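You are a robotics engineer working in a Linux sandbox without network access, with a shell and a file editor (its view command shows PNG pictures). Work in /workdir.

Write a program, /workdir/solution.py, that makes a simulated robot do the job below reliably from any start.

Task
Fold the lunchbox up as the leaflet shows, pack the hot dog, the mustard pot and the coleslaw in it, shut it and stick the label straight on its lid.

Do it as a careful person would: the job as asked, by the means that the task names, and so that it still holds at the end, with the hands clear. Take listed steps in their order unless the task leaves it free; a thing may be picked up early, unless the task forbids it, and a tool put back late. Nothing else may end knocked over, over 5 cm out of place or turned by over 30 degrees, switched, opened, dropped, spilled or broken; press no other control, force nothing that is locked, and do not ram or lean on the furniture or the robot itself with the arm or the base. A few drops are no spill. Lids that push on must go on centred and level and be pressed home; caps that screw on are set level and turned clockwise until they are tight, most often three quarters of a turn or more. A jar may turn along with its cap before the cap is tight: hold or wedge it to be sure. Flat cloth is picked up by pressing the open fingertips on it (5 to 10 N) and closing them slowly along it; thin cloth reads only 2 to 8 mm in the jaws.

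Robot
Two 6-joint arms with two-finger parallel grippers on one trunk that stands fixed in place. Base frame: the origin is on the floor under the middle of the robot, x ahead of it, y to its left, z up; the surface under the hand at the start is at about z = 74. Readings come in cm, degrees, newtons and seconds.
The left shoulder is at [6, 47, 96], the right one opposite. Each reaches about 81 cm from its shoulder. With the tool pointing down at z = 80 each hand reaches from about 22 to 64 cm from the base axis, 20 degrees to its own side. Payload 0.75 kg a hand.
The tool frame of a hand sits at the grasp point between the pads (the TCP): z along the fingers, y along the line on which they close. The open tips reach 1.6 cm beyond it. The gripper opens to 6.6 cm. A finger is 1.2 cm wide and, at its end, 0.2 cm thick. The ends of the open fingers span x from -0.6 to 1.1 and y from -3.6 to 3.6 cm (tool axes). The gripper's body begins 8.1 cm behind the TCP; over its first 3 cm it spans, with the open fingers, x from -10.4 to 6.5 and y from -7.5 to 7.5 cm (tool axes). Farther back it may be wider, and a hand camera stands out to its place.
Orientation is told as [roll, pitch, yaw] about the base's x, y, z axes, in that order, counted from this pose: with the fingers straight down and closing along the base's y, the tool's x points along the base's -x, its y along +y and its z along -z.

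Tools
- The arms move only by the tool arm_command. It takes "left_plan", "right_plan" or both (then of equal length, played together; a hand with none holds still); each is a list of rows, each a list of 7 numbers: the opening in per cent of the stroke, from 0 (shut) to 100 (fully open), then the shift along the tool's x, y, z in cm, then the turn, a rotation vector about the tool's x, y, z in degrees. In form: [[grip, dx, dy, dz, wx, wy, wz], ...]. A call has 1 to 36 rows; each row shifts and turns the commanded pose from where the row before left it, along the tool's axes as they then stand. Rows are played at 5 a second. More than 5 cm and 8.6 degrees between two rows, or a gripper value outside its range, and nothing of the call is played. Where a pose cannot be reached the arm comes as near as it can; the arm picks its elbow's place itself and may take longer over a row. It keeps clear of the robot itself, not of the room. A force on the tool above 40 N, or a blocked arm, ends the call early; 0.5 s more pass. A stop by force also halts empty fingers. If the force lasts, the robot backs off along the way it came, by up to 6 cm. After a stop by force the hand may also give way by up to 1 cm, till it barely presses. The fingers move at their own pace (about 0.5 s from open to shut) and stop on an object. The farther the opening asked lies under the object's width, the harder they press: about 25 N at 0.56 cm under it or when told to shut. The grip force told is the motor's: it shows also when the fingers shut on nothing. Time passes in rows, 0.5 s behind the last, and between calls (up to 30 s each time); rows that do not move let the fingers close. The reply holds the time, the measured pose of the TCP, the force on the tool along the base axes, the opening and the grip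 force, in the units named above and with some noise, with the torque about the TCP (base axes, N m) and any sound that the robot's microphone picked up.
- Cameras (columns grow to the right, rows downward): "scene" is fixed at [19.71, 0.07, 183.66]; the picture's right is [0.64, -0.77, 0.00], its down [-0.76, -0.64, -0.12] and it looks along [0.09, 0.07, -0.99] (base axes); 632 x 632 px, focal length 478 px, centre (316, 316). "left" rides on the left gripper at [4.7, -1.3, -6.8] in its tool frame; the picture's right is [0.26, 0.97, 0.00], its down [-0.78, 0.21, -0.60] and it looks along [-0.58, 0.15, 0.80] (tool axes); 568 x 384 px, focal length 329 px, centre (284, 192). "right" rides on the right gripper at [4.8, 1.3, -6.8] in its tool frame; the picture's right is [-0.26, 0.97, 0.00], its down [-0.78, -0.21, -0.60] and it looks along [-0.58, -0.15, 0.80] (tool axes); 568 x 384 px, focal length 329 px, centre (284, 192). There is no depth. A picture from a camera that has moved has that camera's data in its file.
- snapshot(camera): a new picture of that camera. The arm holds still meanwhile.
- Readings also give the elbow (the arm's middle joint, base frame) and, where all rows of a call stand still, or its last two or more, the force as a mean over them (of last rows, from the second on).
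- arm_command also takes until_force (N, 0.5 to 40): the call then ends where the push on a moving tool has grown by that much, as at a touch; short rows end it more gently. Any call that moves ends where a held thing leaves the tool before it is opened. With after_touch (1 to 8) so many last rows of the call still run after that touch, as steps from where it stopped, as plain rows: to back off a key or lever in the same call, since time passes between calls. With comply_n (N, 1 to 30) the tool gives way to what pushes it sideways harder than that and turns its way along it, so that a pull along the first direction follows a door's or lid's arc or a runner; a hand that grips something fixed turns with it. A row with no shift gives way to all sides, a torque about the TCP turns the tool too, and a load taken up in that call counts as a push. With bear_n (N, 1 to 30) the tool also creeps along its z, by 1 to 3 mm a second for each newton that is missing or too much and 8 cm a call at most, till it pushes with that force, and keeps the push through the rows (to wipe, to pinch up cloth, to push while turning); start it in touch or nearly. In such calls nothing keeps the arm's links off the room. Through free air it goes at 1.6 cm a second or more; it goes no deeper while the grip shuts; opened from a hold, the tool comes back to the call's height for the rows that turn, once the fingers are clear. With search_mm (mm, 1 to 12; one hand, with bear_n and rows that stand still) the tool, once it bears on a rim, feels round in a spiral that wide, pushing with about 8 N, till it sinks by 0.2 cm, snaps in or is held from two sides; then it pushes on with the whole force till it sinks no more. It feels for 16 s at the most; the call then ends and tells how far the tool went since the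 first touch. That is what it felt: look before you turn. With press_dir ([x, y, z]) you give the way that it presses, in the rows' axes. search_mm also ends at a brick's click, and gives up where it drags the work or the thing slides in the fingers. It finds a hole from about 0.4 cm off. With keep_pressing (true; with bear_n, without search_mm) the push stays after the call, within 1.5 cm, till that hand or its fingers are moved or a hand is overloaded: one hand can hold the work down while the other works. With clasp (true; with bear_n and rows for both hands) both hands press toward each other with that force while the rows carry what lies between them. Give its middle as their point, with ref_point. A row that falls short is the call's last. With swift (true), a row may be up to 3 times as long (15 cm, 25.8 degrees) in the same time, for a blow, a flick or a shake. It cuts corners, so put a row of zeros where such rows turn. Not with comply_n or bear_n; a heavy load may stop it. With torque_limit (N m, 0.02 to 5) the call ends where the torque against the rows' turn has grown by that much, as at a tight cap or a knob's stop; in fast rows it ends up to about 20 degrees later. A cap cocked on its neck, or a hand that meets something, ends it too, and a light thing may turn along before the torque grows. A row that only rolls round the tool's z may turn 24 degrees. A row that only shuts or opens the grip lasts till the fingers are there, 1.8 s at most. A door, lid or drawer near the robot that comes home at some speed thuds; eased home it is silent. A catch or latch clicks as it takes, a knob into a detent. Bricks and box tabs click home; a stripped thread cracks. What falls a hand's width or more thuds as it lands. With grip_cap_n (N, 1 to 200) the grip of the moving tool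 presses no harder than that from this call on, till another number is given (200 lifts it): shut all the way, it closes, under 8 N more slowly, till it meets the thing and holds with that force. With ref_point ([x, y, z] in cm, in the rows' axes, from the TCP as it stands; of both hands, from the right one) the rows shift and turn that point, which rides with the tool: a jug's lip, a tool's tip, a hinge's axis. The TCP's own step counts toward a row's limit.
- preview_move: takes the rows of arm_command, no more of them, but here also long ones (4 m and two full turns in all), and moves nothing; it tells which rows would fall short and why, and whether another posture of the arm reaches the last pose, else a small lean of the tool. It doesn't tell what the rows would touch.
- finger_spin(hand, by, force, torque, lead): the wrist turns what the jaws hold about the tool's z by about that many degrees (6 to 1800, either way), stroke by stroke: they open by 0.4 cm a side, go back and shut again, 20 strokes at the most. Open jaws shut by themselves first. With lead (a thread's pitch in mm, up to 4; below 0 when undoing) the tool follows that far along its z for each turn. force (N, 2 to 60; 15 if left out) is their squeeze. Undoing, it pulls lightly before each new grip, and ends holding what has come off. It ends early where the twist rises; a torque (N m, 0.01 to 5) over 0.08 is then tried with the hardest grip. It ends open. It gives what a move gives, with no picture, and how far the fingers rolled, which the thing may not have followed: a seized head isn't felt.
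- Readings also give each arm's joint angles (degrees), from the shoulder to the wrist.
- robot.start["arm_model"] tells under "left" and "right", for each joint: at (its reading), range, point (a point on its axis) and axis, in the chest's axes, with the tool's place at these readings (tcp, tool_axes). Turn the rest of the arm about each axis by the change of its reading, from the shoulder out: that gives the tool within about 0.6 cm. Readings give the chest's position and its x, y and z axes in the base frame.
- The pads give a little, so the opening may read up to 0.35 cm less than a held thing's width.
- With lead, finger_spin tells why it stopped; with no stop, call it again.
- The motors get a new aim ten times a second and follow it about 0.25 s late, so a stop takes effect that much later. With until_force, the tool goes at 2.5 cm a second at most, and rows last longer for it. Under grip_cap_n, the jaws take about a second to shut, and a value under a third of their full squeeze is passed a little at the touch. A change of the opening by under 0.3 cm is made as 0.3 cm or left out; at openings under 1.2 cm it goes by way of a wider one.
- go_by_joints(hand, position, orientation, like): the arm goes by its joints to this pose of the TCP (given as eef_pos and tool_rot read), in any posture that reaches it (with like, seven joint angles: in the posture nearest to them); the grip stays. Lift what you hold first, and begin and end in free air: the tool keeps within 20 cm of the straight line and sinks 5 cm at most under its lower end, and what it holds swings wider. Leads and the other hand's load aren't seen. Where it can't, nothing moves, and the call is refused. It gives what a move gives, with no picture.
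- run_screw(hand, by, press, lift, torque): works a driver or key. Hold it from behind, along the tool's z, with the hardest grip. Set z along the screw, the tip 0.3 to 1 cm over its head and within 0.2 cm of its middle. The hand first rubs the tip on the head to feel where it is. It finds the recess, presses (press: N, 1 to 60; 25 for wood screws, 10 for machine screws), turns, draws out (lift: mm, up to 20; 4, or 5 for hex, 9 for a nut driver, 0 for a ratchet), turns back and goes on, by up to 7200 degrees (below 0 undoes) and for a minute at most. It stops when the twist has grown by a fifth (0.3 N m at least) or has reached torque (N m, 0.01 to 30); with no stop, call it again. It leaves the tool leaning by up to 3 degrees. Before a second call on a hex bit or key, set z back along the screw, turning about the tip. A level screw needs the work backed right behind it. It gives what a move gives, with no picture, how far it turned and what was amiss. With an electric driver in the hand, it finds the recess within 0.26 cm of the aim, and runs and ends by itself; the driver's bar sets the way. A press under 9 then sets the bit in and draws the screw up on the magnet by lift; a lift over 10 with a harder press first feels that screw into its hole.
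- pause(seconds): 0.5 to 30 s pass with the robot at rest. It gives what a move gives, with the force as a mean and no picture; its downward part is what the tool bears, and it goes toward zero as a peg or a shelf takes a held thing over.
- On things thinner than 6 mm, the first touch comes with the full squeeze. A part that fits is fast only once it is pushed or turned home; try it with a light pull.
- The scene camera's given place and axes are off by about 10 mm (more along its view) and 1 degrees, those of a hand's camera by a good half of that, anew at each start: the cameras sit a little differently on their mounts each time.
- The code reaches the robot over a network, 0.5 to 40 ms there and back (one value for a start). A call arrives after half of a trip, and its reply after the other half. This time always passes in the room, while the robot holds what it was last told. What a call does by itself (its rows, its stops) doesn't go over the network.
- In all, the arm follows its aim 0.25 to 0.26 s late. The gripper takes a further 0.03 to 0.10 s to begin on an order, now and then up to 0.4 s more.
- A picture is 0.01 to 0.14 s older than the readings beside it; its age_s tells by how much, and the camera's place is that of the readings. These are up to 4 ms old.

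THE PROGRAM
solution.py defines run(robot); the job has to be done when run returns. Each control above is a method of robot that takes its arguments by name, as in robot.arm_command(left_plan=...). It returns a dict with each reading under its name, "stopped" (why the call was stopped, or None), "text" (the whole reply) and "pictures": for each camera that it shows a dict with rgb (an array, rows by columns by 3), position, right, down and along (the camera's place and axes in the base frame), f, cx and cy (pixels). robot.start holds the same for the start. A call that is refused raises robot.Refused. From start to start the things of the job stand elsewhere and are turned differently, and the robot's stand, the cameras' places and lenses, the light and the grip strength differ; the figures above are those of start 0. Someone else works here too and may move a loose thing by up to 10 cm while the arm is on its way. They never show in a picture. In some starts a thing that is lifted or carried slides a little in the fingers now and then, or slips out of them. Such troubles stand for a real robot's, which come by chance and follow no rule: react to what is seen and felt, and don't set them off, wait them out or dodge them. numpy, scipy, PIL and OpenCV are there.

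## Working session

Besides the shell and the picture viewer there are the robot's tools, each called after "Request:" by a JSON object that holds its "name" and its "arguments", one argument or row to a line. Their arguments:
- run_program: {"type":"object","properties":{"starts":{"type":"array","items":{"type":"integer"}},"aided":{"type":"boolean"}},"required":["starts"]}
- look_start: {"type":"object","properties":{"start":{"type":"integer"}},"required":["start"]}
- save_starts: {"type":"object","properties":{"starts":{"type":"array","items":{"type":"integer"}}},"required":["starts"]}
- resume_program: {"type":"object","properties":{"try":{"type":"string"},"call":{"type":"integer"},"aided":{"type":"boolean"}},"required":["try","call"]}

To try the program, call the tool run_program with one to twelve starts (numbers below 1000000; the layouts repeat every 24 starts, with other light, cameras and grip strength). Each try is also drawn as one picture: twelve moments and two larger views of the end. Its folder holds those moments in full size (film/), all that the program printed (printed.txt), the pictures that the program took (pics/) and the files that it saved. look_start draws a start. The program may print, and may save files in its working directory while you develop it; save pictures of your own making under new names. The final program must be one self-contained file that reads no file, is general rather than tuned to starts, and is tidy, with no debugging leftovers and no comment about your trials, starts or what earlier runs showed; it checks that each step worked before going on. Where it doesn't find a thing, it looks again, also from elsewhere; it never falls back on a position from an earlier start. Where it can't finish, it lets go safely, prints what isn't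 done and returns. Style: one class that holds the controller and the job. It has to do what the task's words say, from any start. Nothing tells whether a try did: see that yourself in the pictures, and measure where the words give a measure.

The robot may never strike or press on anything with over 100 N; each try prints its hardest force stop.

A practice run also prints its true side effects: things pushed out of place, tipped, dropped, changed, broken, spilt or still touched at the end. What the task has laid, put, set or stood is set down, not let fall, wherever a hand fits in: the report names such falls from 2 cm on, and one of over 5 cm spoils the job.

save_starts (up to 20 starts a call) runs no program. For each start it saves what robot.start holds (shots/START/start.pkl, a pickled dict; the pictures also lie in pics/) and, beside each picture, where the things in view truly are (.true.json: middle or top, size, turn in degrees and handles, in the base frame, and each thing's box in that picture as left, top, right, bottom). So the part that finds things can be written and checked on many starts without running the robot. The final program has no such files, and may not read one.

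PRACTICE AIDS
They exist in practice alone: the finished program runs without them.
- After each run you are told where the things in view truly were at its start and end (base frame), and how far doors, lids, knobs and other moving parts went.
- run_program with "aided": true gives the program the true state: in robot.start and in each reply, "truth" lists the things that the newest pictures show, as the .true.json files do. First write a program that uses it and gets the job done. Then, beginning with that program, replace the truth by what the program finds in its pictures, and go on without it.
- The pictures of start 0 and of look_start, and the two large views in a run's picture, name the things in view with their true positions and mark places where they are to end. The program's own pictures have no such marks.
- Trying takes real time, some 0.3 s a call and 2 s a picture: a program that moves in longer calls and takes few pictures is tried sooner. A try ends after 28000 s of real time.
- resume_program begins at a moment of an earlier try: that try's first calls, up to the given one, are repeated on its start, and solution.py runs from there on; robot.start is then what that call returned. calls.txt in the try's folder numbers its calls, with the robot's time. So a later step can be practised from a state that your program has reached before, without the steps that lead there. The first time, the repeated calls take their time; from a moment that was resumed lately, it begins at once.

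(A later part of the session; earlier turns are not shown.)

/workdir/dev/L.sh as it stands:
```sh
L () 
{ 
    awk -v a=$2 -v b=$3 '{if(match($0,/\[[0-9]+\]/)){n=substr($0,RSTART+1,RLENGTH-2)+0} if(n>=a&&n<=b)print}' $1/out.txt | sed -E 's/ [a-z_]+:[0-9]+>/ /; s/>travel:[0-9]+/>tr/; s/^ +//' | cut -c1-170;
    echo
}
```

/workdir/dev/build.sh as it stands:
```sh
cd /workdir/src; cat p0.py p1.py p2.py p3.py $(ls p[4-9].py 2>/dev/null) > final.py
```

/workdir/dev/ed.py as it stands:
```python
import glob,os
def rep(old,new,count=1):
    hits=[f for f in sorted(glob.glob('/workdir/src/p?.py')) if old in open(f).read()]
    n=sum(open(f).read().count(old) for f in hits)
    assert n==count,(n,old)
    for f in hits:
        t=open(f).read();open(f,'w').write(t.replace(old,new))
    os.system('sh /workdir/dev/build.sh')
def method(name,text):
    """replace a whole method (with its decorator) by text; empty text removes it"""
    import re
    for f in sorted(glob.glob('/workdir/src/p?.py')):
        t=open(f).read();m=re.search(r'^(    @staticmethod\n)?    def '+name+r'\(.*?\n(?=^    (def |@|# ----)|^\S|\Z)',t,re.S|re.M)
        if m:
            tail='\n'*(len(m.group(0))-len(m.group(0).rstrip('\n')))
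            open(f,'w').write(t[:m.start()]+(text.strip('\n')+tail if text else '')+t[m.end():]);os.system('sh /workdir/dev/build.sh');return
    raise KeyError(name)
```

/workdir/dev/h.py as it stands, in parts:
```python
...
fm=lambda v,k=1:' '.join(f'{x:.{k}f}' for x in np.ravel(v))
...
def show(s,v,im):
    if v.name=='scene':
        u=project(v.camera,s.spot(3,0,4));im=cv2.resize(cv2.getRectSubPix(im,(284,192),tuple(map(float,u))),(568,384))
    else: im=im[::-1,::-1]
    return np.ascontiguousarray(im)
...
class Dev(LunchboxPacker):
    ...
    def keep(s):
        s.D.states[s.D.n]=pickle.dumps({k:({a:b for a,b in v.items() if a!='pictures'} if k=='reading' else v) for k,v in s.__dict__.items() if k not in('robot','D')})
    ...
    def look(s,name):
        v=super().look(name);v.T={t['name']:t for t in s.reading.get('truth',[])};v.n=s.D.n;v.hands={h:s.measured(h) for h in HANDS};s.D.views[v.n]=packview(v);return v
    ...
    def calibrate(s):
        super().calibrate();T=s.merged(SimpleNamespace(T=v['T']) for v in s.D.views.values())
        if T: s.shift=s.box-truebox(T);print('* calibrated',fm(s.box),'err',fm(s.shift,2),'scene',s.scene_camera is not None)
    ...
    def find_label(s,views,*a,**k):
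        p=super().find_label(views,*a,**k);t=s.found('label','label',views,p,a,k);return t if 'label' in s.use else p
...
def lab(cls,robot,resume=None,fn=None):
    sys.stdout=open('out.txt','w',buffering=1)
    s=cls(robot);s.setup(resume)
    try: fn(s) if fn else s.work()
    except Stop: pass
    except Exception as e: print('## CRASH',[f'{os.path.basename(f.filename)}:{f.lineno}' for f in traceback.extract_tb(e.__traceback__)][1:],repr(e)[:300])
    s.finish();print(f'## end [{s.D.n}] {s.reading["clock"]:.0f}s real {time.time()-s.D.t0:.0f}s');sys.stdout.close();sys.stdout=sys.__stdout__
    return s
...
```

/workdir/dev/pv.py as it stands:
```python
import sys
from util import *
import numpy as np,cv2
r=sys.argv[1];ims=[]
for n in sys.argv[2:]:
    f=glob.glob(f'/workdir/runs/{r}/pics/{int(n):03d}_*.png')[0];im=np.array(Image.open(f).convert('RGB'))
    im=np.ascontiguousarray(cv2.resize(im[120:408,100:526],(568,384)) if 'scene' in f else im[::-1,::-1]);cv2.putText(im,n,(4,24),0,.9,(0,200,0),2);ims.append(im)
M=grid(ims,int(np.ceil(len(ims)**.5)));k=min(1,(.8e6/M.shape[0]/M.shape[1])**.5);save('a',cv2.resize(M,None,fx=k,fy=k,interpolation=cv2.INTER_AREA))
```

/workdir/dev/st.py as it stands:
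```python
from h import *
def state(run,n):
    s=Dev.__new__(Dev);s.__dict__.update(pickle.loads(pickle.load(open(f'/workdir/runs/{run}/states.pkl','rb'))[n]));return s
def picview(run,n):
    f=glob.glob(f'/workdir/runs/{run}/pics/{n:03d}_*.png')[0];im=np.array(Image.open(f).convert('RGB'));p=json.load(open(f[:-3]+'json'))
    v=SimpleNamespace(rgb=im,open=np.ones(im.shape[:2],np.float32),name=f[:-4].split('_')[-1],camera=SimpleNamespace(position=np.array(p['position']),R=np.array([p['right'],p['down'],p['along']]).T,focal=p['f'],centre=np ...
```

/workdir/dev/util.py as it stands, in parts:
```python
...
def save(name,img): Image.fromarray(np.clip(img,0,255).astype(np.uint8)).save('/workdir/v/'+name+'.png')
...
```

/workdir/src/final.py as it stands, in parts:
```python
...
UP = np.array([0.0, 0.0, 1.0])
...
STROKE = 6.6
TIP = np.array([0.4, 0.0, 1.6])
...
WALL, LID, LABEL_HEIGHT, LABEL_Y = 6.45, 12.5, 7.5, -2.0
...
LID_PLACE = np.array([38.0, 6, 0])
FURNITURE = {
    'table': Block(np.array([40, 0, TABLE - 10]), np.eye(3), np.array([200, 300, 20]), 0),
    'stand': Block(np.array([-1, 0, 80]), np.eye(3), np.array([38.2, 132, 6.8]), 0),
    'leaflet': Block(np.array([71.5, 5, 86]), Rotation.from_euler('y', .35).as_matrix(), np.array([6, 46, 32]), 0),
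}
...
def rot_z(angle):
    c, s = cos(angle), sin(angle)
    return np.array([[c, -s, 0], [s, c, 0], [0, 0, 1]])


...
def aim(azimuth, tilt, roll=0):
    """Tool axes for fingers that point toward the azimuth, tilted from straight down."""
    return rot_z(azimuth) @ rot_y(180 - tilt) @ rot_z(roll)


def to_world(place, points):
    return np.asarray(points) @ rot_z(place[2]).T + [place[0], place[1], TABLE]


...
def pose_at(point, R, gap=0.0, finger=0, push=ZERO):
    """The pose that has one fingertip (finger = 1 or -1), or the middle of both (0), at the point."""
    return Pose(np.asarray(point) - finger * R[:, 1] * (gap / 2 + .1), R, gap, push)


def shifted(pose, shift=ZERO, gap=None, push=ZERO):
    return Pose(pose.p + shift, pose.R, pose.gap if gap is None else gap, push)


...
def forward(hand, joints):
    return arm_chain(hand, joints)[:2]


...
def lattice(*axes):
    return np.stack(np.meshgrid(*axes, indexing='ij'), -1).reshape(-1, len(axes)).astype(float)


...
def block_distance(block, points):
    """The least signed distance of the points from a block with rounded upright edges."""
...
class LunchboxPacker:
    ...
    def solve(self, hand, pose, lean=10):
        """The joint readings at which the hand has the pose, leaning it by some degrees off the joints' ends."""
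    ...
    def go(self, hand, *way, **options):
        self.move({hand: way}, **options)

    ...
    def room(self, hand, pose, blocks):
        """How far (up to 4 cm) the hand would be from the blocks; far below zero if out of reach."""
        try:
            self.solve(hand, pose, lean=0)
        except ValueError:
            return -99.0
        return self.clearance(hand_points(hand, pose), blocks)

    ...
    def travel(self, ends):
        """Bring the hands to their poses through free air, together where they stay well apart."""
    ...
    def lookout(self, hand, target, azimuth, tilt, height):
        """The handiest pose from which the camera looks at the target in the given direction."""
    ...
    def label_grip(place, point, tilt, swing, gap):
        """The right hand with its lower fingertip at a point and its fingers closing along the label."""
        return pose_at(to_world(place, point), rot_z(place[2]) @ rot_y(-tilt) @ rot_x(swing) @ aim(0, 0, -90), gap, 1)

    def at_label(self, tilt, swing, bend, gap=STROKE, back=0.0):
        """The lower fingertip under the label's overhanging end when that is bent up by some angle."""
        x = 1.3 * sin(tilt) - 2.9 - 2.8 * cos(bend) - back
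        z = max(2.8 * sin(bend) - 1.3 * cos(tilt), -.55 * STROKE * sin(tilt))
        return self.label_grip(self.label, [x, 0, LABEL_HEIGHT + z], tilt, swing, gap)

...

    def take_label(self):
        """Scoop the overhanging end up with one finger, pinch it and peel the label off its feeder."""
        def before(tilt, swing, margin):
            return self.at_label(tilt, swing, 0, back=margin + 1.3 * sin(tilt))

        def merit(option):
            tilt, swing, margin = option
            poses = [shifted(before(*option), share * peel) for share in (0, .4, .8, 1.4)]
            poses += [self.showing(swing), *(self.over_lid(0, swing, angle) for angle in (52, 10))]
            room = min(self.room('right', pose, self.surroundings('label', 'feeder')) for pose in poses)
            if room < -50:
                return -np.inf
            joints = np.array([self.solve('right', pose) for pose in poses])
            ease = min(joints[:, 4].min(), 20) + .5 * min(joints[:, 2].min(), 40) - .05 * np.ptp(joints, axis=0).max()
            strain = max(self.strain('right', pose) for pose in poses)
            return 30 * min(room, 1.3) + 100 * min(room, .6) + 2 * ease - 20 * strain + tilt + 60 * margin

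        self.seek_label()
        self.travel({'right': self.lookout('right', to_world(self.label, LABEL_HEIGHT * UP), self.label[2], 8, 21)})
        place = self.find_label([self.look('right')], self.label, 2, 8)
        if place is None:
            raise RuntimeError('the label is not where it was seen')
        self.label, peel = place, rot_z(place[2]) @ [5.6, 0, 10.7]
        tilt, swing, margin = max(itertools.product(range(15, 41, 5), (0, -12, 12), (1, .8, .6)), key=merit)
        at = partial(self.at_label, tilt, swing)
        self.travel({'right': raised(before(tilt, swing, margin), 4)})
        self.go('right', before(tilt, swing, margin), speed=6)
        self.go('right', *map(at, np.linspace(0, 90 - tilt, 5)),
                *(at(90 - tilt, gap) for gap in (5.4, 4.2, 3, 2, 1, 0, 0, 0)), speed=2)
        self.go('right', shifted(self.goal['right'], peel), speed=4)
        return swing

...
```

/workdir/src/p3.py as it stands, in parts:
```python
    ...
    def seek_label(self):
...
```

View /workdir/v/see.png

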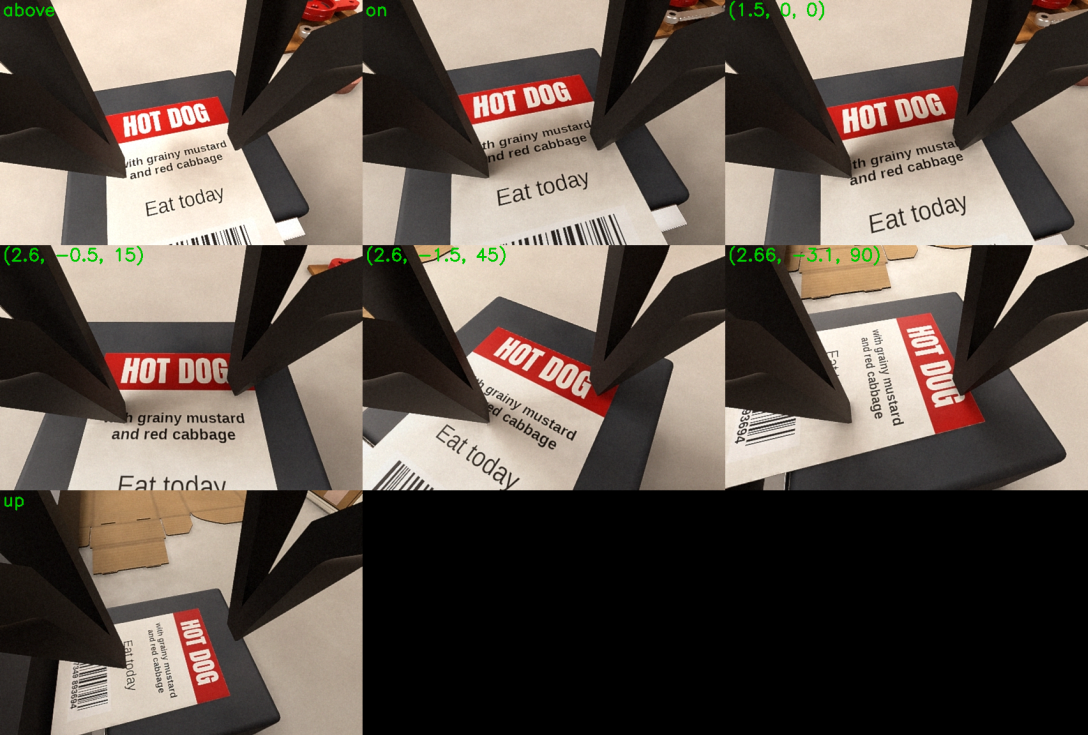

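```bash
cd /workdir; tail -22 runs/118_start18/out.txt | cut -c1-220; grep -h "first short" runs/115_start18/out.txt runs/117_start18/out.txt | cut -c1-90; ls runs/118_start18 runs/118_start18/film; grep -l "def reaches" -r dev/old dev/*.py; python3 - <<'EOF'
import sys; sys.path.insert(0,'dev')
from util import *
import numpy as np,cv2
a=np.array(Image.open('runs/118_start18/see.png').convert('RGB'));b=np.array(Image.open(sorted(glob.glob('runs/137_start18/pics/*_right.png'))[-8]).convert('RGB'))[::-1,::-1]
save('a',cv2.resize(np.hstack([a,b]),None,fx=.7,fy=.7,interpolation=cv2.INTER_AREA))
EOF
```

```text
   !! right hand would fall short: row 4, 5, 6, 7, 8 (row 4: the arm would meet the robot's body; short by 3.7 cm and 15.0 degrees; another posture of the arm reaches the last pose)
reaches False -1.0 -0.0 10.3 6
   !! right hand would fall short: row 4, 5, 6, 7, 8, 9 (row 4: the arm would meet the robot's body; short by 0.7 cm and 3.0 degrees; another posture of the arm reaches the last pose)
reaches False -1.2 -0.0 10.5 6
   !! right hand would fall short: row 3, 4, 5, 6, 7, 8 (row 3: the arm would meet the robot's body; short by 1.0 cm and 5.0 degrees; another posture of the arm reaches the last pose)
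reaches False -1.2 -0.0 10.5 6
   !! right hand would fall short: row 3, 4, 5, 6, 7 (row 3: the arm would meet the robot's body; short by 1.7 cm and 7.0 degrees; another posture of the arm reaches the last pose)
reaches False -0.5 -0.0 9.8 6
   !! right hand would fall short: row 3, 4, 5, 6, 7 (row 3: the arm would meet the robot's body; short by 0.4 cm and 2.0 degrees; another posture of the arm reaches the last pose)
reaches False -0.7 -0.0 10.1 6
   !! right hand would fall short: row 3, 4, 5, 6, 7, 8 (row 3: the arm would meet the robot's body; short by 0.9 cm and 4.0 degrees; another posture of the arm reaches the last pose)
reaches False -1.0 -0.0 10.3 6
   !! right hand would fall short: row 3, 4, 5, 6, 7 (row 3: the arm would meet the robot's body; short by 1.9 cm and 8.0 degrees; another posture of the arm reaches the last pose)
reaches False -0.7 -0.0 10.1 6
   !! right hand would fall short: row 4, 5, 6, 7, 8, 9 (row 4: the arm would meet the robot's body; short by 2.1 cm and 8.0 degrees; another posture of the arm reaches the last pose)
reaches False -1.0 -0.0 10.3 6
   !! right hand would fall short: row 4, 5, 6, 7 (row 4: the arm would meet the robot's body; short by 3.0 cm and 13.0 degrees; another posture of the arm reaches the last pose)
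reaches False -0.5 -0.0 9.8 6
   !! right hand would fall short: row 4, 5, 6, 7, 8 (row 4: the arm would meet the robot's body; short by 3.8 cm and 14.0 degrees; another posture of the arm reaches the last pose)
reaches False -0.7 -0.0 10.1 6
## CRASH ['solution.py:12', 'final.py:1741'] RuntimeError('the label is out of reach')
## end [78] 49s real 87s
runs/118_start18:
calls.txt
film
film.png
out.txt
pics
printed.txt
solution.py
states.pkl
views.pkl

runs/118_start18/film:
00_0s.png
01_4s.png
02_4s.png
03_11s.png
04_19s.png
05_26s.png
06_26s.png
07_32s.png
08_40s.png
09_45s.png
10_45s.png
11_50s.pnggrep: runs/115_start18/out.txt: No such file or directory
grep: runs/117_start18/out.txt: No such file or directory
Traceback (most recent call last):
  File "<stdin>", line 4, in <module>
FileNotFoundError: [Errno 2] No such file or directory: 'runs/118_start18/see.png'
```

View /workdir/v/a.png

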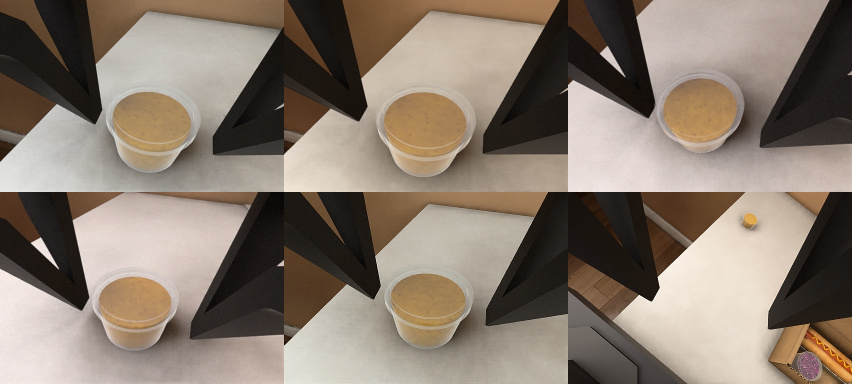

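```bash
cd /workdir/dev; cat ../runs/115_start18/printed.txt ../runs/117_start18/printed.txt | grep "first short" | cut -c1-60 | tr '\n' ';'; python3 - <<'EOF'
from st import *
s=state('137_start18',35);s.offset={h:np.zeros(6) for h in HANDS};L=np.array([24.2,-28.7,0])
fing=np.vstack([lattice((-.1, .9), (0, .2), (1.6,)), lattice((-1.9, 2.4), (.3, 2.7), (-4.3,)),lattice((-2.8, 2.6), (0, 4.1), (-7.6,))])
P=np.vstack([np.linspace(a,b,40) for a,b in itertools.combinations(fing,2)])-TIP+[0,3.3,0]
R=[]
for psi,tilt,swing,d in itertools.product((70,80,90,100,110,120),(25,30,35,40,45,55),range(-30,31,5),(1.0,)):
    pose=s.label_grip([19,-28.7-3.3,psi],[0,0,7.5],tilt,swing,STROKE)
    ax=pose.R[:,2];d=1.0*-ax[2]/ax[1]
    if not 0<d<3: continue
    Q=P@pose.R.T+pose.p-d*UP
    lo=Q[Q[:,2]<83.55,0].min();hi=Q[(Q[:,2]<81.5)&(Q[:,1]>-34.7),0].max()
    try: j=s.solve('right',pose,0)
    except ValueError: continue
    R.append((hi-lo,psi,tilt,swing,d,19-lo,*j))
for r in sorted(R)[:8]+sorted(r for r in R if r[1]==90)[:5]: print(fm(r))
for t in (15,25): print(fm(s.solve('right',s.label_grip(L,[-3.6,-3,9],t,0,STROKE))))
EOF
python3 pv.py 137_start18 $(ls ../runs/137_start18/pics | grep right.png | tail -9 | head -2 | cut -c1-3)
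```

```text
0 15 80.6 6.6 first short x 19.7 ;0 15 80.6 3 first short x 21.8 right hand would fall short: ;0 0 80.6 6.6 first short x 18.5 ;0 0 80.6 0 first short x 22.1 ;0 40 80 6.6 first short x 23.6 ;0 40 82.6 6.6 first short x 19.1 ;0 25 82.8 6.6 first short x 17.9 ;0 25 82.8 0 first short x 22.7 ;0 15 84 6.6 first short x None every row is in reach;0 15 86 6.6 first short x None every row is in reach;0 15 88 6.6 first short x None every row is in reach;90 45 80.3 6.6 first short x 26.0 ;105 45 80.3 6.6 first short x 26.0 ;120 45 80.3 6.6 first short x 26.0 ;135 45 80.3 6.6 first short x 26.0 ;120 80 80.8 3 first short x 26.0 ;120 40 82.5 6.6 first short x 26.0 ;80 25 82.7 6.6 first short x 18.5 ;40 20 82.8 6.6 first short x 18.5 ;0 15 60 80.5 6.6 154 72 67 -156 first short x 26.0  the shou;20 15 60 80.5 6.6 140 59 78 -159 first short x 26.0  the sho;35 15 60 80.5 6.6 131 51 86 -161 first short x 24.8  the sho;20 25 60 80.5 6.6 145 63 76 -172 first short x 26.0  the sho;0 15 45 80.5 6.6 152 61 53 -133 first short x 24.5  the shou;20 15 45 80.5 6.6 142 53 66 -145 first short x 20.2  the sho;35 15 45 80.5 6.6 134 46 75 -152 first short x 18.5  the arm;20 25 45 80.5 6.6 148 60 63 -158 first short x 26.0  the sho;0 15 -45 80.5 6.6 114 -30 92 -12 first short x 20.8  the arm;-20 15 -45 80.5 6.6 106 -21 99 -4 first short x 19.2  the ar;-35 15 -45 80.5 6.6 102 -15 103 3 first short x 18.5  the ar;-20 25 -45 80.5 6.6 109 -26 98 6 first short x 20.2  the arm;0 15 -60 80.5 6.6 108 -32 103 -10 first short x 22.5  the ar;-20 15 -60 80.5 6.6 100 -22 111 -3 first short x 19.2  the a;-35 15 -60 80.5 6.6 95 -15 115 4 first short x 18.0  the arm;-20 25 -60 80.5 6.6 102 -26 110 6 first short x 20.0  the ar;0 -20 0 83 0 117 10 80 -63 first short x None ow is in reach;0 -20 0 83.5 0 117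 10 80 -63 first short x None ow is in rea;0 0 0 83 0 128 -0 64 -52 first short x 20.8  the arm would m;0 0 0 83.5 0 128 -0 64 -52 first short x 20.8  the arm would;0 15 0 83 0 136 -14 53 -36 first short x 21.5  the arm would;0 15 0 83.5 0 136 -14 53 -36 first short x 21.2  the arm wou;2.5 80.0 35.0 25.0 1.3 0.6 14.2 0.8 150.5 51.9 55.4 155.4
2.5 80.0 45.0 25.0 0.9 0.7 6.2 4.1 153.1 58.0 59.8 138.3
2.5 80.0 30.0 25.0 1.5 0.5 18.1 0.1 148.9 47.9 53.8 164.3
2.5 80.0 40.0 25.0 1.1 0.6 10.2 2.1 151.9 55.3 57.4 146.7
2.5 80.0 55.0 30.0 0.6 0.5 -0.3 12.9 150.8 57.5 68.2 125.1
2.6 80.0 45.0 30.0 0.9 0.5 6.4 7.7 149.6 54.5 63.5 140.0
2.6 90.0 55.0 15.0 0.7 0.7 -0.6 7.1 156.3 62.2 63.0 118.0
2.6 70.0 30.0 30.0 1.3 0.8 14.5 1.6 149.6 51.6 54.8 165.7
2.6 90.0 55.0 15.0 0.7 0.7 -0.6 7.1 156.3 62.2 63.0 118.0
2.6 90.0 55.0 20.0 0.7 0.5 0.7 9.7 152.7 58.1 65.6 121.3
2.6 90.0 45.0 15.0 1.0 0.7 8.1 -0.0 155.5 59.0 56.3 133.6
2.7 90.0 35.0 15.0 1.4 0.7 17.6 -4.3 153.4 52.0 50.3 151.6
2.7 90.0 45.0 20.0 1.0 0.5 8.5 3.4 152.0 55.0 59.8 136.1
51.9 -12.3 149.1 -20.5 35.6 -22.1
61.4 -14.8 153.5 -39.8 35.5 3.1
```

View /workdir/v/a.png

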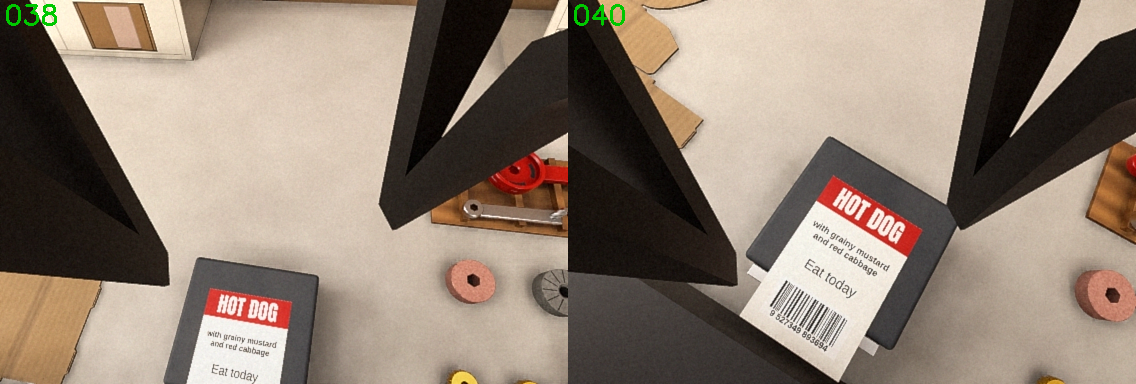

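```bash
cd /workdir; cat > solution.py <<'EOF'
import sys; sys.path.insert(0,'/workdir/dev')
from h import *
class X(Dev):
    def see2(s,tag):
        v=s.look('right');im=show(s,v,v.rgb);cv2.putText(im,tag,(4,24),0,.9,(0,200,0),2);s.D.shots=getattr(s.D,'shots',[])+[im]
        T=v.T;print('%',tag,[(T[k]['centre'],T[k]['yaw'],T[k]['foot_top_z']) for k in('label',) if k in T])
def fn(s):
    L=s.label
    def at(x,y,z,share=1):
        place=np.r_[to_world(L,[x,y,0])[:2],L[2]-80*share]
        return s.label_grip(place,(LABEL_HEIGHT+z)*UP,20+20*share,-25*share,STROKE)
    P=at(-5,3,-1.3);tcp,R=forward('right',s.solve('right',P));tip=tcp+R@TIP+R[:,1]*3.4;print('nominal tip',tip,P.p+P.R[:,1]*3.4,fm(s.solve('right',P)))
    x=-5+19.15-tip[0];print('x',x)
    s.travel({'right':at(x,4.8,3)});s.see2('above')
    for a in((x,4.6,-.3),(x,3.9,-1.3),(x,3,-1.3),(x,2.9,.2),(-4.2,2.8,.8),(-3.9,2.6,1,.5),(-3.6,2.4,1.2,0)):
        s.go('right',at(*a),speed=2);s.see2(fm(a))
    s.go('right',s.at_label(20,0,70),speed=2);s.see2('mid')
    s.go('right',*(s.at_label(20,0,70,g) for g in (5.4, 4.2, 3, 2, 1, 0, 0, 0)),speed=2);s.see2('pinch')
    s.go('right', shifted(s.goal['right'], np.array([5.6, 0, 10.7])), speed=4);s.see2('peel')
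def run(robot): lab(X,robot,('137_start18',35),fn)
EOF
```

```text
(no output)
```

Request:
{"name": "resume_program", "arguments": {
  "try": "137_start18",
  "call": 35,
  "aided": true
}}

```text
start 18: the program ran to its end; ended at 76 s after 22 calls; force stops 0; side effects: none; picture: runs/138_start18/film.png
truly, at the start (base frame, cm): lunchbox middle [25.6, 13.9, 74.2], turned -92.0 degrees; hot dog middle [29.4, 45.1, 76.0], turned 75.0 degrees; mustard pot middle [55.1, 32.0, 75.3], turned -17.0 degrees; coleslaw middle [44.1, 40.2, 75.7], turned 40.0 degrees; label middle [24.2, -28.7, 81.5], turned -91.0 degrees; lunchbox right outer wall middle [25.1, 0.4, 74.2], turned to 0.0 degrees (shut 90.0, open 0.0); lunchbox right back ear middle [34.5, 0.7, 74.1], turned to 0.0 degrees (shut 90.0, open 0.0); lunchbox right wall top middle [24.9, -3.0, 74.2], turned to 0.0 degrees (shut 90.0, open 0.0); lunchbox right inner wall middle [24.8, -6.5, 74.2], turned to 0.0 degrees (shut 90.0, open 0.0); lunchbox back wall middle [35.2, 13.5, 74.1], turned to 0.0 degrees (shut 90.0, open 0.0); lunchbox right lid wing middle [44.2, 1.6, 74.1], turned to 0.0 degrees (shut 90.0, open 0.0); lunchbox front wall middle [16.1, 14.3, 74.2], turned to -0.0 degrees (shut 90.0, open 0.0); lunchbox lid middle [44.6, 13.1, 74.1], turned to -0.0 degrees (shut 90.0, open 0.0); lunchbox left inner wall middle [26.5, 34.3, 74.1], turned to -0.0 degrees (shut 90.0, open 0.0); lunchbox left wall top middle [26.4, 30.9, 74.2], turned to -0.0 degrees (shut 90.0, open 0.0); label feeder middle [26.8, -28.7, 77.7], turned -91.0 degrees
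truly, at the end (base frame, cm): lunchbox middle [25.6, 13.9, 74.2], turned -92.0 degrees; hot dog middle [29.4, 45.1, 76.0], turned 75.0 degrees; lunchbox inside top [26.0, 13.9, 74.3], turned -92.0 degrees; mustard pot middle [55.1, 32.0, 75.3], turned -17.0 degrees; coleslaw middle [44.1, 40.2, 75.7], turned 40.0 degrees; label middle [23.9, -29.3, 81.5], turned -87.0 degrees; label feeder middle [26.5, -29.2, 77.7], turned -87.0 degrees; lunchbox left inner wall middle [26.5, 34.3, 74.1], turned to -0.0 degrees (shut 90.0, open 0.0); lunchbox left wall top middle [26.4, 30.9, 74.2], turned to -0.0 degrees (shut 90.0, open 0.0); lunchbox right inner wall middle [24.8, -6.5, 74.2], turned to 0.0 degrees (shut 90.0, open 0.0); lunchbox left outer wall middle [26.2, 27.4, 74.2], turned to 0.0 degrees (shut 90.0, open 0.0); lunchbox left back ear middle [35.6, 26.4, 74.1], turned to 0.0 degrees (shut 90.0, open 0.0); lunchbox right wall top middle [24.9, -3.0, 74.2], turned to 0.0 degrees (shut 90.0, open 0.0); lunchbox left front ear middle [16.8, 27.2, 74.2], turned to -0.0 degrees (shut 90.0, open 0.0); lunchbox left lid wing middle [45.2, 24.7, 74.1], turned to 0.0 degrees (shut 90.0, open 0.0); lunchbox right outer wall middle [25.1, 0.4, 74.2], turned to 0.0 degrees (shut 90.0, open 0.0)
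truly, parts that move: lunchbox right outer wall turns from 90 (shut) to 0 (open) degrees: 0 at the start, 0 to 0 on the way, 0 at the end; lunchbox right back ear turns from 90 (shut) to 0 (open) degrees: 0 at the start, 0 to 0 on the way, 0 at the end; lunchbox right wall top turns from 90 (shut) to 0 (open) degrees: 0 at the start, 0 to 0 on the way, 0 at the end; lunchbox right inner wall turns from 90 (shut) to 0 (open) degrees: 0 at the start, 0 to 0 on the way, 0 at the end; lunchbox back wall turns from 90 (shut) to 0 (open) degrees: 0 at the start, 0 to 0 on the way, 0 at the end; lunchbox right lid wing turns from 90 (shut) to 0 (open) degrees: 0 at the start, 0 to 0 on the way, 0 at the end; lunchbox front wall turns from 90 (shut) to 0 (open) degrees: -0 at the start, -0 to -0 on the way, -0 at the end; lunchbox lid turns from 90 (shut) to 0 (open) degrees: -0 at the start, -0 to -0 on the way, -0 at the end
```

```bash
cd /workdir; cat runs/138_start18/out.txt | cut -c1-200
```

```text
nominal tip [ 19.04 -25.44  79.66] [ 18.94 -25.62  80.2 ] 57.8 27.2 112.6 -4.2 84.7 60.8
x -4.8937913283854115
  [36] 54.2 travel:601 R(-3.8 -40.4 12.6) e(1 -0 -0) F(-6 -9 1) g6.60
% above [([24.2, -28.7, 81.5], -91.0, [81.4, 81.6])]
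  [38] 56.6  R(-3.9 -40.6 9.3) e(-1 -0 -1) F(0 3 6) g6.60
% -4.9 4.6 -0.3 [([24.2, -28.7, 81.5], -91.0, [81.4, 81.6])]
  [40] 58.0  R(-3.9 -41.4 8.4) e(-1 -2 0) F(2 2 3) g6.60
% -4.9 3.9 -1.3 [([24.2, -28.7, 81.5], -91.0, [81.4, 81.6])]
  [42] 59.2  R(-4.0 -41.8 8.2) e(-2 4 -1) F(4 18 -8) g6.60
% -4.9 3.0 -1.3 [([24.1, -28.8, 81.5], -91.0, [81.4, 81.6])]
  [44] 60.6  R(-3.8 -42.5 9.9) e(-1 -2 0) F(3 7 -6) g6.60
% -4.9 2.9 0.2 [([23.9, -29.3, 81.8], -87.0, [81.5, 82.2])]
  [46] 61.7  R(-3.0 -42.3 10.6) e(1 1 1) F(-2 -1 -6) g6.60
% -4.2 2.8 0.8 [([23.9, -29.3, 82.0], -87.0, [81.5, 82.6])]
  [48] 64.6  R(-1.0 -41.9 10.2) e(0 -1 -0) F(4 9 -3) g6.60
% -3.9 2.6 1.0 0.5 [([23.9, -29.3, 82.4], -87.0, [81.5, 83.3])]
  [50] 67.2  R(0.3 -40.2 9.9) e(1 -2 0) F(2 9 -4) g6.60
% -3.6 2.4 1.2 0.0 [([23.9, -29.3, 82.7], -87.0, [81.5, 83.9])]
  [52] 69.2  R(0.5 -42.4 10.0) e(0 0 -0) F(3 10 -3) g6.60
% mid [([23.9, -29.3, 82.5], -87.0, [81.4, 83.5])]
  [54] 72.6  R(-2.7 -42.7 8.9) e(-1 -1 -1) F(2 2 4) g0.00
% pinch [([23.9, -29.3, 82.5], -87.0, [81.4, 83.5])]
  [56] 76.3  R(3.0 -42.1 19.8) e(1 1 2) F(1 2 -7) g0.00
% peel [([23.9, -29.3, 81.5], -87.0, [81.4, 81.6])]
## end [57] 76s real 29s
```

View /workdir/v/see.png

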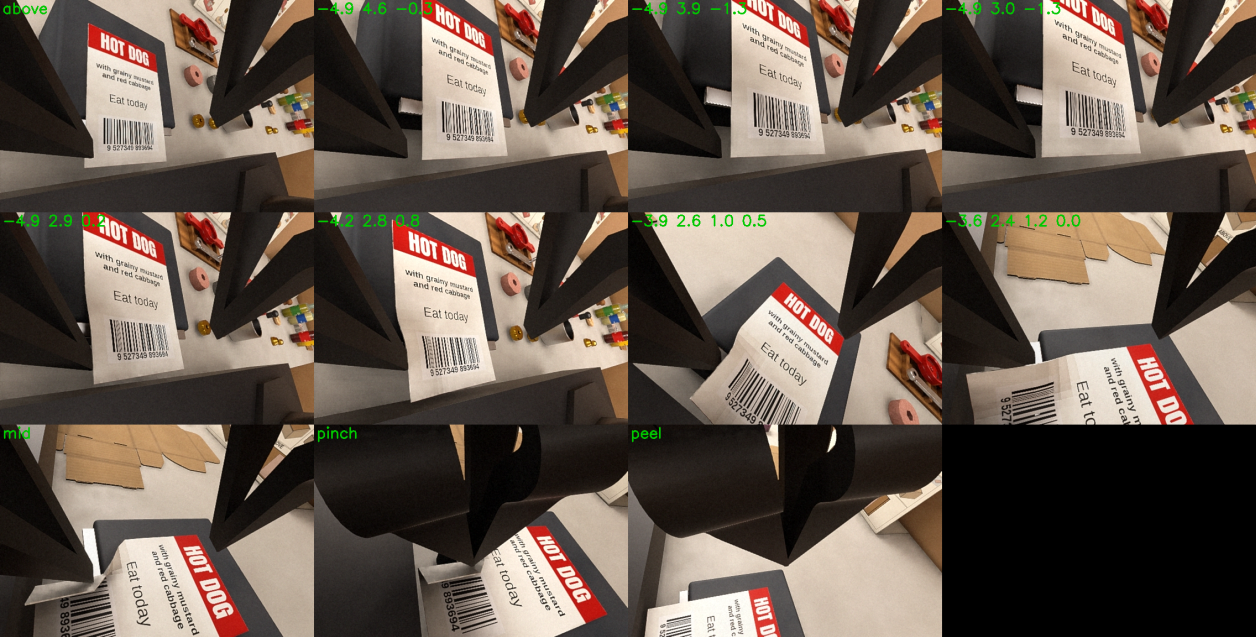

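```bash
cd /workdir/dev; python3 - <<'EOF'
from st import *
s=state('137_start18',35);s.offset={h:np.zeros(6) for h in HANDS}
for yaw in (-30,-13,0,13,30):
    o=[]
    for gap in (2,2.5,3,3.5,3.9):
        s.label=np.array([18.1+gap+5.7*cos(yaw),-28.7,yaw])
        o.append(max(s.room('right',s.at_label(t,sw,0,back=m+1.3*sin(t)),[FURNITURE['stand']]) for t in (15,20) for sw in (0,-12,12) for m in (.6,)))
    print(yaw,fm(o,2))
EOF
```

```text
-30 -0.22 -0.15 0.34 0.84 1.21
-13 -0.22 -0.15 0.19 0.69 1.09
0 -0.34 -0.21 0.25 0.75 0.96
13 -0.34 -0.12 0.10 0.60 1.00
30 -0.12 -0.12 0.21 0.71 1.11
```

```bash
cd /workdir/dev; python3 - <<'EOF'
from ed import *
rep('''        self.travel({'right': self.lookout('right', to_world(self.label, LABEL_HEIGHT * UP), self.label[2], 8, 21)})
        place = self.find_label([self.look('right')], self.label, 2, 8)
        if place is None:
            raise RuntimeError('the label is not where it was seen')
        self.label, peel = place, rot_z(place[2]) @ [5.6, 0, 10.7]
''','''        self.free_label()
        peel = rot_z(self.label[2]) @ [5.6, 0, 10.7]
''')
rep('''    def take_label(self):
''','''    def free_label(self):
        """Look closely at the label, and nudge its feeder until a finger fits between the label and the stand."""
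        def at_corner(x, z):
            return pose_at(to_world(place, [x, np.copysign(5.2, place[2]), LABEL_HEIGHT + z]), aim(0, -12))

        for _ in range(6):
            self.travel({'right': self.lookout('right', to_world(self.label, LABEL_HEIGHT * UP), self.label[2], 8, 21)})
            place = self.find_label([self.look('right')], self.label, 4, 24)
            if place is None:
                raise RuntimeError('the label is not where it was seen')
            self.label = place
            lack = 3.3 - block_distance(FURNITURE['stand'], to_world(place, [[-5.7, 0, LABEL_HEIGHT]]))
            if lack < 0:
                return
            end = min(2.6, 1.4 * lack + .6) - 4.2
            self.travel({'right': at_corner(-4.4, 3)})
            self.go('right', at_corner(-4.4, -1.5), at_corner(end, -1.5), at_corner(end - .6, 3), speed=3)
        raise RuntimeError('there is no room to take the label')

    def take_label(self):
''')
EOF
cd ..; cat > solution.py <<'EOF'
import sys; sys.path.insert(0,'/workdir/dev')
from h import *
class X(Dev):
    def see2(s,tag):
        v=s.look('right');im=show(s,v,v.rgb);cv2.putText(im,tag,(4,24),0,.9,(0,200,0),2);s.D.shots=getattr(s.D,'shots',[])+[im]
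        T={**s.look('scene').T,**v.T};print('%',tag,[(T[k]['centre'],T[k]['yaw'],T[k]['foot_top_z']) for k in('label','label feeder') if k in T])
def fn(s):
    s.calibrate();s.seek_label();s.box=LID_PLACE;s.keep()
    s.take_label();s.see2('peeled')
def run(robot): lab(X,robot,None,fn)
EOF
```

```text
(no output)
```

Request:
{"name": "run_program", "arguments": {
  "starts": [18,42,66],
  "aided": true
}}

```text
start 18: the program ran to its end; ended at 55 s after 38 calls; force stops 1, the hardest at 43 N; side effects: lunch label feed is still touched; picture: runs/139_start18/film.png
truly, at the start (base frame, cm): lunchbox middle [25.6, 13.9, 74.2], turned -92.0 degrees; hot dog middle [29.4, 45.1, 76.0], turned 75.0 degrees; mustard pot middle [55.1, 32.0, 75.3], turned -17.0 degrees; coleslaw middle [44.1, 40.2, 75.7], turned 40.0 degrees; label middle [24.2, -28.7, 81.5], turned -91.0 degrees; lunchbox right outer wall middle [25.1, 0.4, 74.2], turned to 0.0 degrees (shut 90.0, open 0.0); lunchbox right back ear middle [34.5, 0.7, 74.1], turned to 0.0 degrees (shut 90.0, open 0.0); lunchbox right wall top middle [24.9, -3.0, 74.2], turned to 0.0 degrees (shut 90.0, open 0.0); lunchbox right inner wall middle [24.8, -6.5, 74.2], turned to 0.0 degrees (shut 90.0, open 0.0); lunchbox back wall middle [35.2, 13.5, 74.1], turned to 0.0 degrees (shut 90.0, open 0.0); lunchbox right lid wing middle [44.2, 1.6, 74.1], turned to 0.0 degrees (shut 90.0, open 0.0); lunchbox front wall middle [16.1, 14.3, 74.2], turned to -0.0 degrees (shut 90.0, open 0.0); lunchbox lid middle [44.6, 13.1, 74.1], turned to -0.0 degrees (shut 90.0, open 0.0); lunchbox left inner wall middle [26.5, 34.3, 74.1], turned to -0.0 degrees (shut 90.0, open 0.0); lunchbox left wall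 top middle [26.4, 30.9, 74.2], turned to -0.0 degrees (shut 90.0, open 0.0); label feeder middle [26.8, -28.7, 77.7], turned -91.0 degrees
truly, at the end (base frame, cm): lunchbox middle [25.6, 13.9, 74.2], turned -92.0 degrees; hot dog middle [29.4, 45.1, 76.0], turned 75.0 degrees; lunchbox inside top [26.0, 13.9, 74.3], turned -92.0 degrees; mustard pot middle [55.1, 32.0, 75.3], turned -17.0 degrees; coleslaw middle [44.1, 40.2, 75.7], turned 40.0 degrees; label middle [24.2, -28.7, 81.5], turned -91.0 degrees; label feeder middle [26.8, -28.7, 77.7], turned -91.0 degrees; thumb nut middle [25.0, -49.5, 74.8], turned -180.0 degrees; lunchbox left inner wall middle [26.5, 34.3, 74.1], turned to -0.0 degrees (shut 90.0, open 0.0); lunchbox left wall top middle [26.4, 30.9, 74.2], turned to -0.0 degrees (shut 90.0, open 0.0); lunchbox right inner wall middle [24.8, -6.5, 74.2], turned to 0.0 degrees (shut 90.0, open 0.0); lunchbox left outer wall middle [26.2, 27.4, 74.2], turned to 0.0 degrees (shut 90.0, open 0.0); lunchbox left back ear middle [35.6, 26.4, 74.1], turned to 0.0 degrees (shut 90.0, open 0.0); lunchbox right wall top middle [24.9, -3.0, 74.2], turned to 0.0 degrees (shut 90.0, open 0.0); lunchbox left front ear middle [16.8, 27.2, 74.2], turned to -0.0 degrees (shut 90.0, open 0.0); lunchbox left lid wing middle [45.2, 24.7, 74.1], turned to 0.0 degrees (shut 90.0, open 0.0)
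truly, parts that move: lunchbox right outer wall turns from 90 (shut) to 0 (open) degrees: 0 at the start, 0 to 0 on the way, 0 at the end; lunchbox right back ear turns from 90 (shut) to 0 (open) degrees: 0 at the start, 0 to 0 on the way, 0 at the end; lunchbox right wall top turns from 90 (shut) to 0 (open) degrees: 0 at the start, 0 to 0 on the way, 0 at the end; lunchbox right inner wall turns from 90 (shut) to 0 (open) degrees: 0 at the start, 0 to 0 on the way, 0 at the end; lunchbox back wall turns from 90 (shut) to 0 (open) degrees: 0 at the start, 0 to 0 on the way, 0 at the end; lunchbox right lid wing turns from 90 (shut) to 0 (open) degrees: 0 at the start, 0 to 0 on the way, 0 at the end; lunchbox front wall turns from 90 (shut) to 0 (open) degrees: -0 at the start, -0 to -0 on the way, -0 at the end; lunchbox lid turns from 90 (shut) to 0 (open) degrees: -0 at the start, -0 to -0 on the way, -0 at the end

start 42: the program ran to its end; ended at 54 s after 38 calls; force stops 1, the hardest at 40 N; side effects: lunch label feed is still touched; picture: runs/139_start42/film.png
truly, at the start (base frame, cm): lunchbox middle [25.6, 13.9, 74.2], turned -92.0 degrees; hot dog middle [29.4, 45.0, 76.0], turned 75.0 degrees; mustard pot middle [55.1, 32.0, 75.3], turned -17.0 degrees; coleslaw middle [44.1, 40.1, 75.7], turned 40.0 degrees; label middle [24.2, -28.7, 81.5], turned -91.0 degrees; lunchbox right outer wall middle [25.1, 0.4, 74.2], turned to 0.0 degrees (shut 90.0, open 0.0); lunchbox right back ear middle [34.5, 0.7, 74.1], turned to 0.0 degrees (shut 90.0, open 0.0); lunchbox right wall top middle [24.9, -3.1, 74.2], turned to 0.0 degrees (shut 90.0, open 0.0); lunchbox right inner wall middle [24.8, -6.5, 74.2], turned to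 0.0 degrees (shut 90.0, open 0.0); lunchbox back wall middle [35.2, 13.5, 74.1], turned to 0.0 degrees (shut 90.0, open 0.0); lunchbox right lid wing middle [44.2, 1.6, 74.1], turned to 0.0 degrees (shut 90.0, open 0.0); lunchbox front wall middle [16.1, 14.3, 74.2], turned to -0.0 degrees (shut 90.0, open 0.0); lunchbox lid middle [44.6, 13.1, 74.1], turned to -0.0 degrees (shut 90.0, open 0.0); lunchbox left inner wall middle [26.5, 34.3, 74.1], turned to -0.0 degrees (shut 90.0, open 0.0); lunchbox left wall top middle [26.4, 30.9, 74.2], turned to -0.0 degrees (shut 90.0, open 0.0); lunchbox left back ear middle [35.6, 26.4, 74.1], turned to 0.0 degrees (shut 90.0, open 0.0)
truly, at the end (base frame, cm): lunchbox middle [25.6, 13.9, 74.2], turned -92.0 degrees; hot dog middle [29.4, 45.0, 76.0], turned 75.0 degrees; lunchbox inside top [26.0, 13.9, 74.3], turned -92.0 degrees; mustard pot middle [55.1, 32.0, 75.3], turned -17.0 degrees; coleslaw middle [44.1, 40.1, 75.7], turned 40.0 degrees; label middle [24.2, -28.7, 81.5], turned -91.0 degrees; label feeder middle [26.8, -28.8, 77.7], turned -91.0 degrees; thumb nut middle [25.0, -49.5, 74.8], turned 180.0 degrees; lunchbox left inner wall middle [26.5, 34.3, 74.1], turned to -0.0 degrees (shut 90.0, open 0.0); lunchbox right inner wall middle [24.8, -6.5, 74.2], turned to 0.0 degrees (shut 90.0, open 0.0); lunchbox left wall top middle [26.4, 30.9, 74.2], turned to -0.0 degrees (shut 90.0, open 0.0); lunchbox left outer wall middle [26.2, 27.4, 74.2], turned to 0.0 degrees (shut 90.0, open 0.0); lunchbox left back ear middle [35.6, 26.4, 74.1], turned to 0.0 degrees (shut 90.0, open 0.0); lunchbox right wall top middle [24.9, -3.1, 74.2], turned to 0.0 degrees (shut 90.0, open 0.0); lunchbox left front ear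 middle [16.8, 27.2, 74.2], turned to -0.0 degrees (shut 90.0, open 0.0); lunchbox right outer wall middle [25.1, 0.4, 74.2], turned to 0.0 degrees (shut 90.0, open 0.0)
truly, parts that move: lunchbox right outer wall turns from 90 (shut) to 0 (open) degrees: 0 at the start, 0 to 0 on the way, 0 at the end; lunchbox right back ear turns from 90 (shut) to 0 (open) degrees: 0 at the start, 0 to 0 on the way, 0 at the end; lunchbox right wall top turns from 90 (shut) to 0 (open) degrees: 0 at the start, 0 to 0 on the way, 0 at the end; lunchbox right inner wall turns from 90 (shut) to 0 (open) degrees: 0 at the start, 0 to 0 on the way, 0 at the end; lunchbox back wall turns from 90 (shut) to 0 (open) degrees: 0 at the start, 0 to 0 on the way, 0 at the end; lunchbox right lid wing turns from 90 (shut) to 0 (open) degrees: 0 at the start, 0 to 0 on the way, 0 at the end; lunchbox front wall turns from 90 (shut) to 0 (open) degrees: -0 at the start, -0 to -0 on the way, -0 at the end; lunchbox lid turns from 90 (shut) to 0 (open) degrees: -0 at the start, -0 to -0 on the way, -0 at the end

start 66: the program ran to its end; ended at 56 s after 38 calls; force stops 1, the hardest at 46 N; side effects: lunch label feed is still touched; picture: runs/139_start66/film.png
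truly, at the start (base frame, cm): lunchbox middle [25.6, 13.9, 74.2], turned -92.0 degrees; hot dog middle [29.4, 45.0, 76.0], turned 75.0 degrees; lunchbox inside top [26.0, 13.9, 74.3], turned -92.0 degrees; mustard pot middle [55.1, 32.0, 75.3], turned -17.0 degrees; coleslaw middle [44.1, 40.1, 75.7], turned 40.0 degrees; label middle [24.2, -28.7, 81.5], turned -91.0 degrees; lunchbox right outer wall middle [25.1, 0.4, 74.2], turned to 0.0 degrees (shut 90.0, open 0.0); lunchbox right back ear middle [34.5, 0.7, 74.1], turned to 0.0 degrees (shut 90.0, open 0.0); lunchbox right wall top middle [24.9, -3.1, 74.2], turned to 0.0 degrees (shut 90.0, open 0.0); lunchbox right inner wall middle [24.8, -6.5, 74.2], turned to 0.0 degrees (shut 90.0, open 0.0); lunchbox back wall middle [35.2, 13.5, 74.1], turned to 0.0 degrees (shut 90.0, open 0.0); lunchbox right lid wing middle [44.2, 1.6, 74.1], turned to 0.0 degrees (shut 90.0, open 0.0); lunchbox left inner wall middle [26.5, 34.3, 74.1], turned to -0.0 degrees (shut 90.0, open 0.0); lunchbox left wall top middle [26.4, 30.9, 74.2], turned to -0.0 degrees (shut 90.0, open 0.0); lunchbox left back ear middle [35.6, 26.4, 74.1], turned to 0.0 degrees (shut 90.0, open 0.0); lunchbox lid middle [44.6, 13.1, 74.1], turned to -0.0 degrees (shut 90.0, open 0.0)
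truly, at the end (base frame, cm): lunchbox middle [25.6, 13.9, 74.2], turned -92.0 degrees; hot dog middle [29.4, 45.0, 76.0], turned 75.0 degrees; lunchbox inside top [26.0, 13.9, 74.3], turned -92.0 degrees; mustard pot middle [55.1, 32.0, 75.3], turned -17.0 degrees; coleslaw middle [44.1, 40.1, 75.7], turned 40.0 degrees; label middle [24.2, -28.7, 81.5], turned -91.0 degrees; label feeder middle [26.8, -28.7, 77.7], turned -91.0 degrees; thumb nut middle [25.0, -49.5, 74.8], turned 180.0 degrees; thumb nut middle [25.0, -55.5, 74.8], turned 180.0 degrees; pink runner stone middle [35.0, -51.0, 74.9], turned -90.0 degrees; lunchbox left inner wall middle [26.5, 34.3, 74.1], turned to -0.0 degrees (shut 90.0, open 0.0); lunchbox right inner wall middle [24.8, -6.5, 74.2], turned to 0.0 degrees (shut 90.0, open 0.0); lunchbox left wall top middle [26.4, 30.9, 74.2], turned to -0.0 degrees (shut 90.0, open 0.0); catch cup middle [26.0, -63.0, 76.7], turned -90.0 degrees; lunchbox left outer wall middle [26.2, 27.4, 74.2], turned to 0.0 degrees (shut 90.0, open 0.0); lunchbox left back ear middle [35.6, 26.4, 74.1], turned to 0.0 degrees (shut 90.0, open 0.0)
truly, parts that move: lunchbox right outer wall turns from 90 (shut) to 0 (open) degrees: 0 at the start, 0 to 0 on the way, 0 at the end; lunchbox right back ear turns from 90 (shut) to 0 (open) degrees: 0 at the start, 0 to 0 on the way, 0 at the end; lunchbox right wall top turns from 90 (shut) to 0 (open) degrees: 0 at the start, 0 to 0 on the way, 0 at the end; lunchbox right inner wall turns from 90 (shut) to 0 (open) degrees: 0 at the start, 0 to 0 on the way, 0 at the end; lunchbox back wall turns from 90 (shut) to 0 (open) degrees: 0 at the start, 0 to 0 on the way, 0 at the end; lunchbox right lid wing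 turns from 90 (shut) to 0 (open) degrees: 0 at the start, 0 to 0 on the way, 0 at the end; lunchbox left inner wall turns from 90 (shut) to 0 (open) degrees: -0 at the start, -0 to -0 on the way, -0 at the end; lunchbox left wall top turns from 90 (shut) to 0 (open) degrees: -0 at the start, -0 to -0 on the way, -0 at the end
```

```bash
cd /workdir/runs; . ../dev/L.sh; for r in 139_*; do L $r 33 99 | grep -v "tr R"; done
```

```text
* label[34] (24.1 -28.6 -2.3) err(-0.3 0.3 -1.3)
* label[36] (23.9 -28.7 -2.6) err(-0.4 0.3 -1.6)
[38] 54.7 free_label:1772 R(-18.9 -40.0 6.4) e(-24 -2 -41) F(5 4 5) g0.00
!! stopped in row 12 (right hand): the force on the tool passed its limit at 43 N (the readings are from after the stop); the commanded pose is now the measured one
## CRASH ['solution.py:9', 'final.py:1793', 'final.py:1772', 'final.py:493', 'h.py:101', 'final.py:490', 'final.py:473'] RuntimeError('stopped in row 12 (right hand): the
## end [38] 55s real 48s

* label[34] (24.2 -28.7 -2.2) err(-0.4 0.3 -1.2)
* label[36] (24.2 -28.7 -2.6) err(-0.4 0.3 -1.6)
[38] 53.6 free_label:1772 R(-18.7 -39.7 6.4) e(-25 1 -41) F(3 6 4) g0.04
!! stopped in row 10 (right hand): the force on the tool passed its limit at 40 N (the readings are from after the stop); the commanded pose is now the measured one
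## CRASH ['solution.py:9', 'final.py:1793', 'final.py:1772', 'final.py:493', 'h.py:101', 'final.py:490', 'final.py:473'] RuntimeError('stopped in row 10 (right hand): the
## end [38] 54s real 48s

* label[34] (24.1 -28.4 -3.0) err(-0.0 0.4 -2.0)
* label[36] (23.9 -28.4 -1.9) err(-0.2 0.4 -0.9)
[38] 55.5 free_label:1772 R(-18.7 -39.6 6.8) e(-22 -1 -37) F(-2 -2 10) g0.01
!! stopped in row 10 (right hand): the force on the tool passed its limit at 46 N (the readings are from after the stop); the commanded pose is now the measured one
## CRASH ['solution.py:9', 'final.py:1793', 'final.py:1772', 'final.py:493', 'h.py:101', 'final.py:490', 'final.py:473'] RuntimeError('stopped in row 10 (right hand): the
## end [38] 56s real 49s
```

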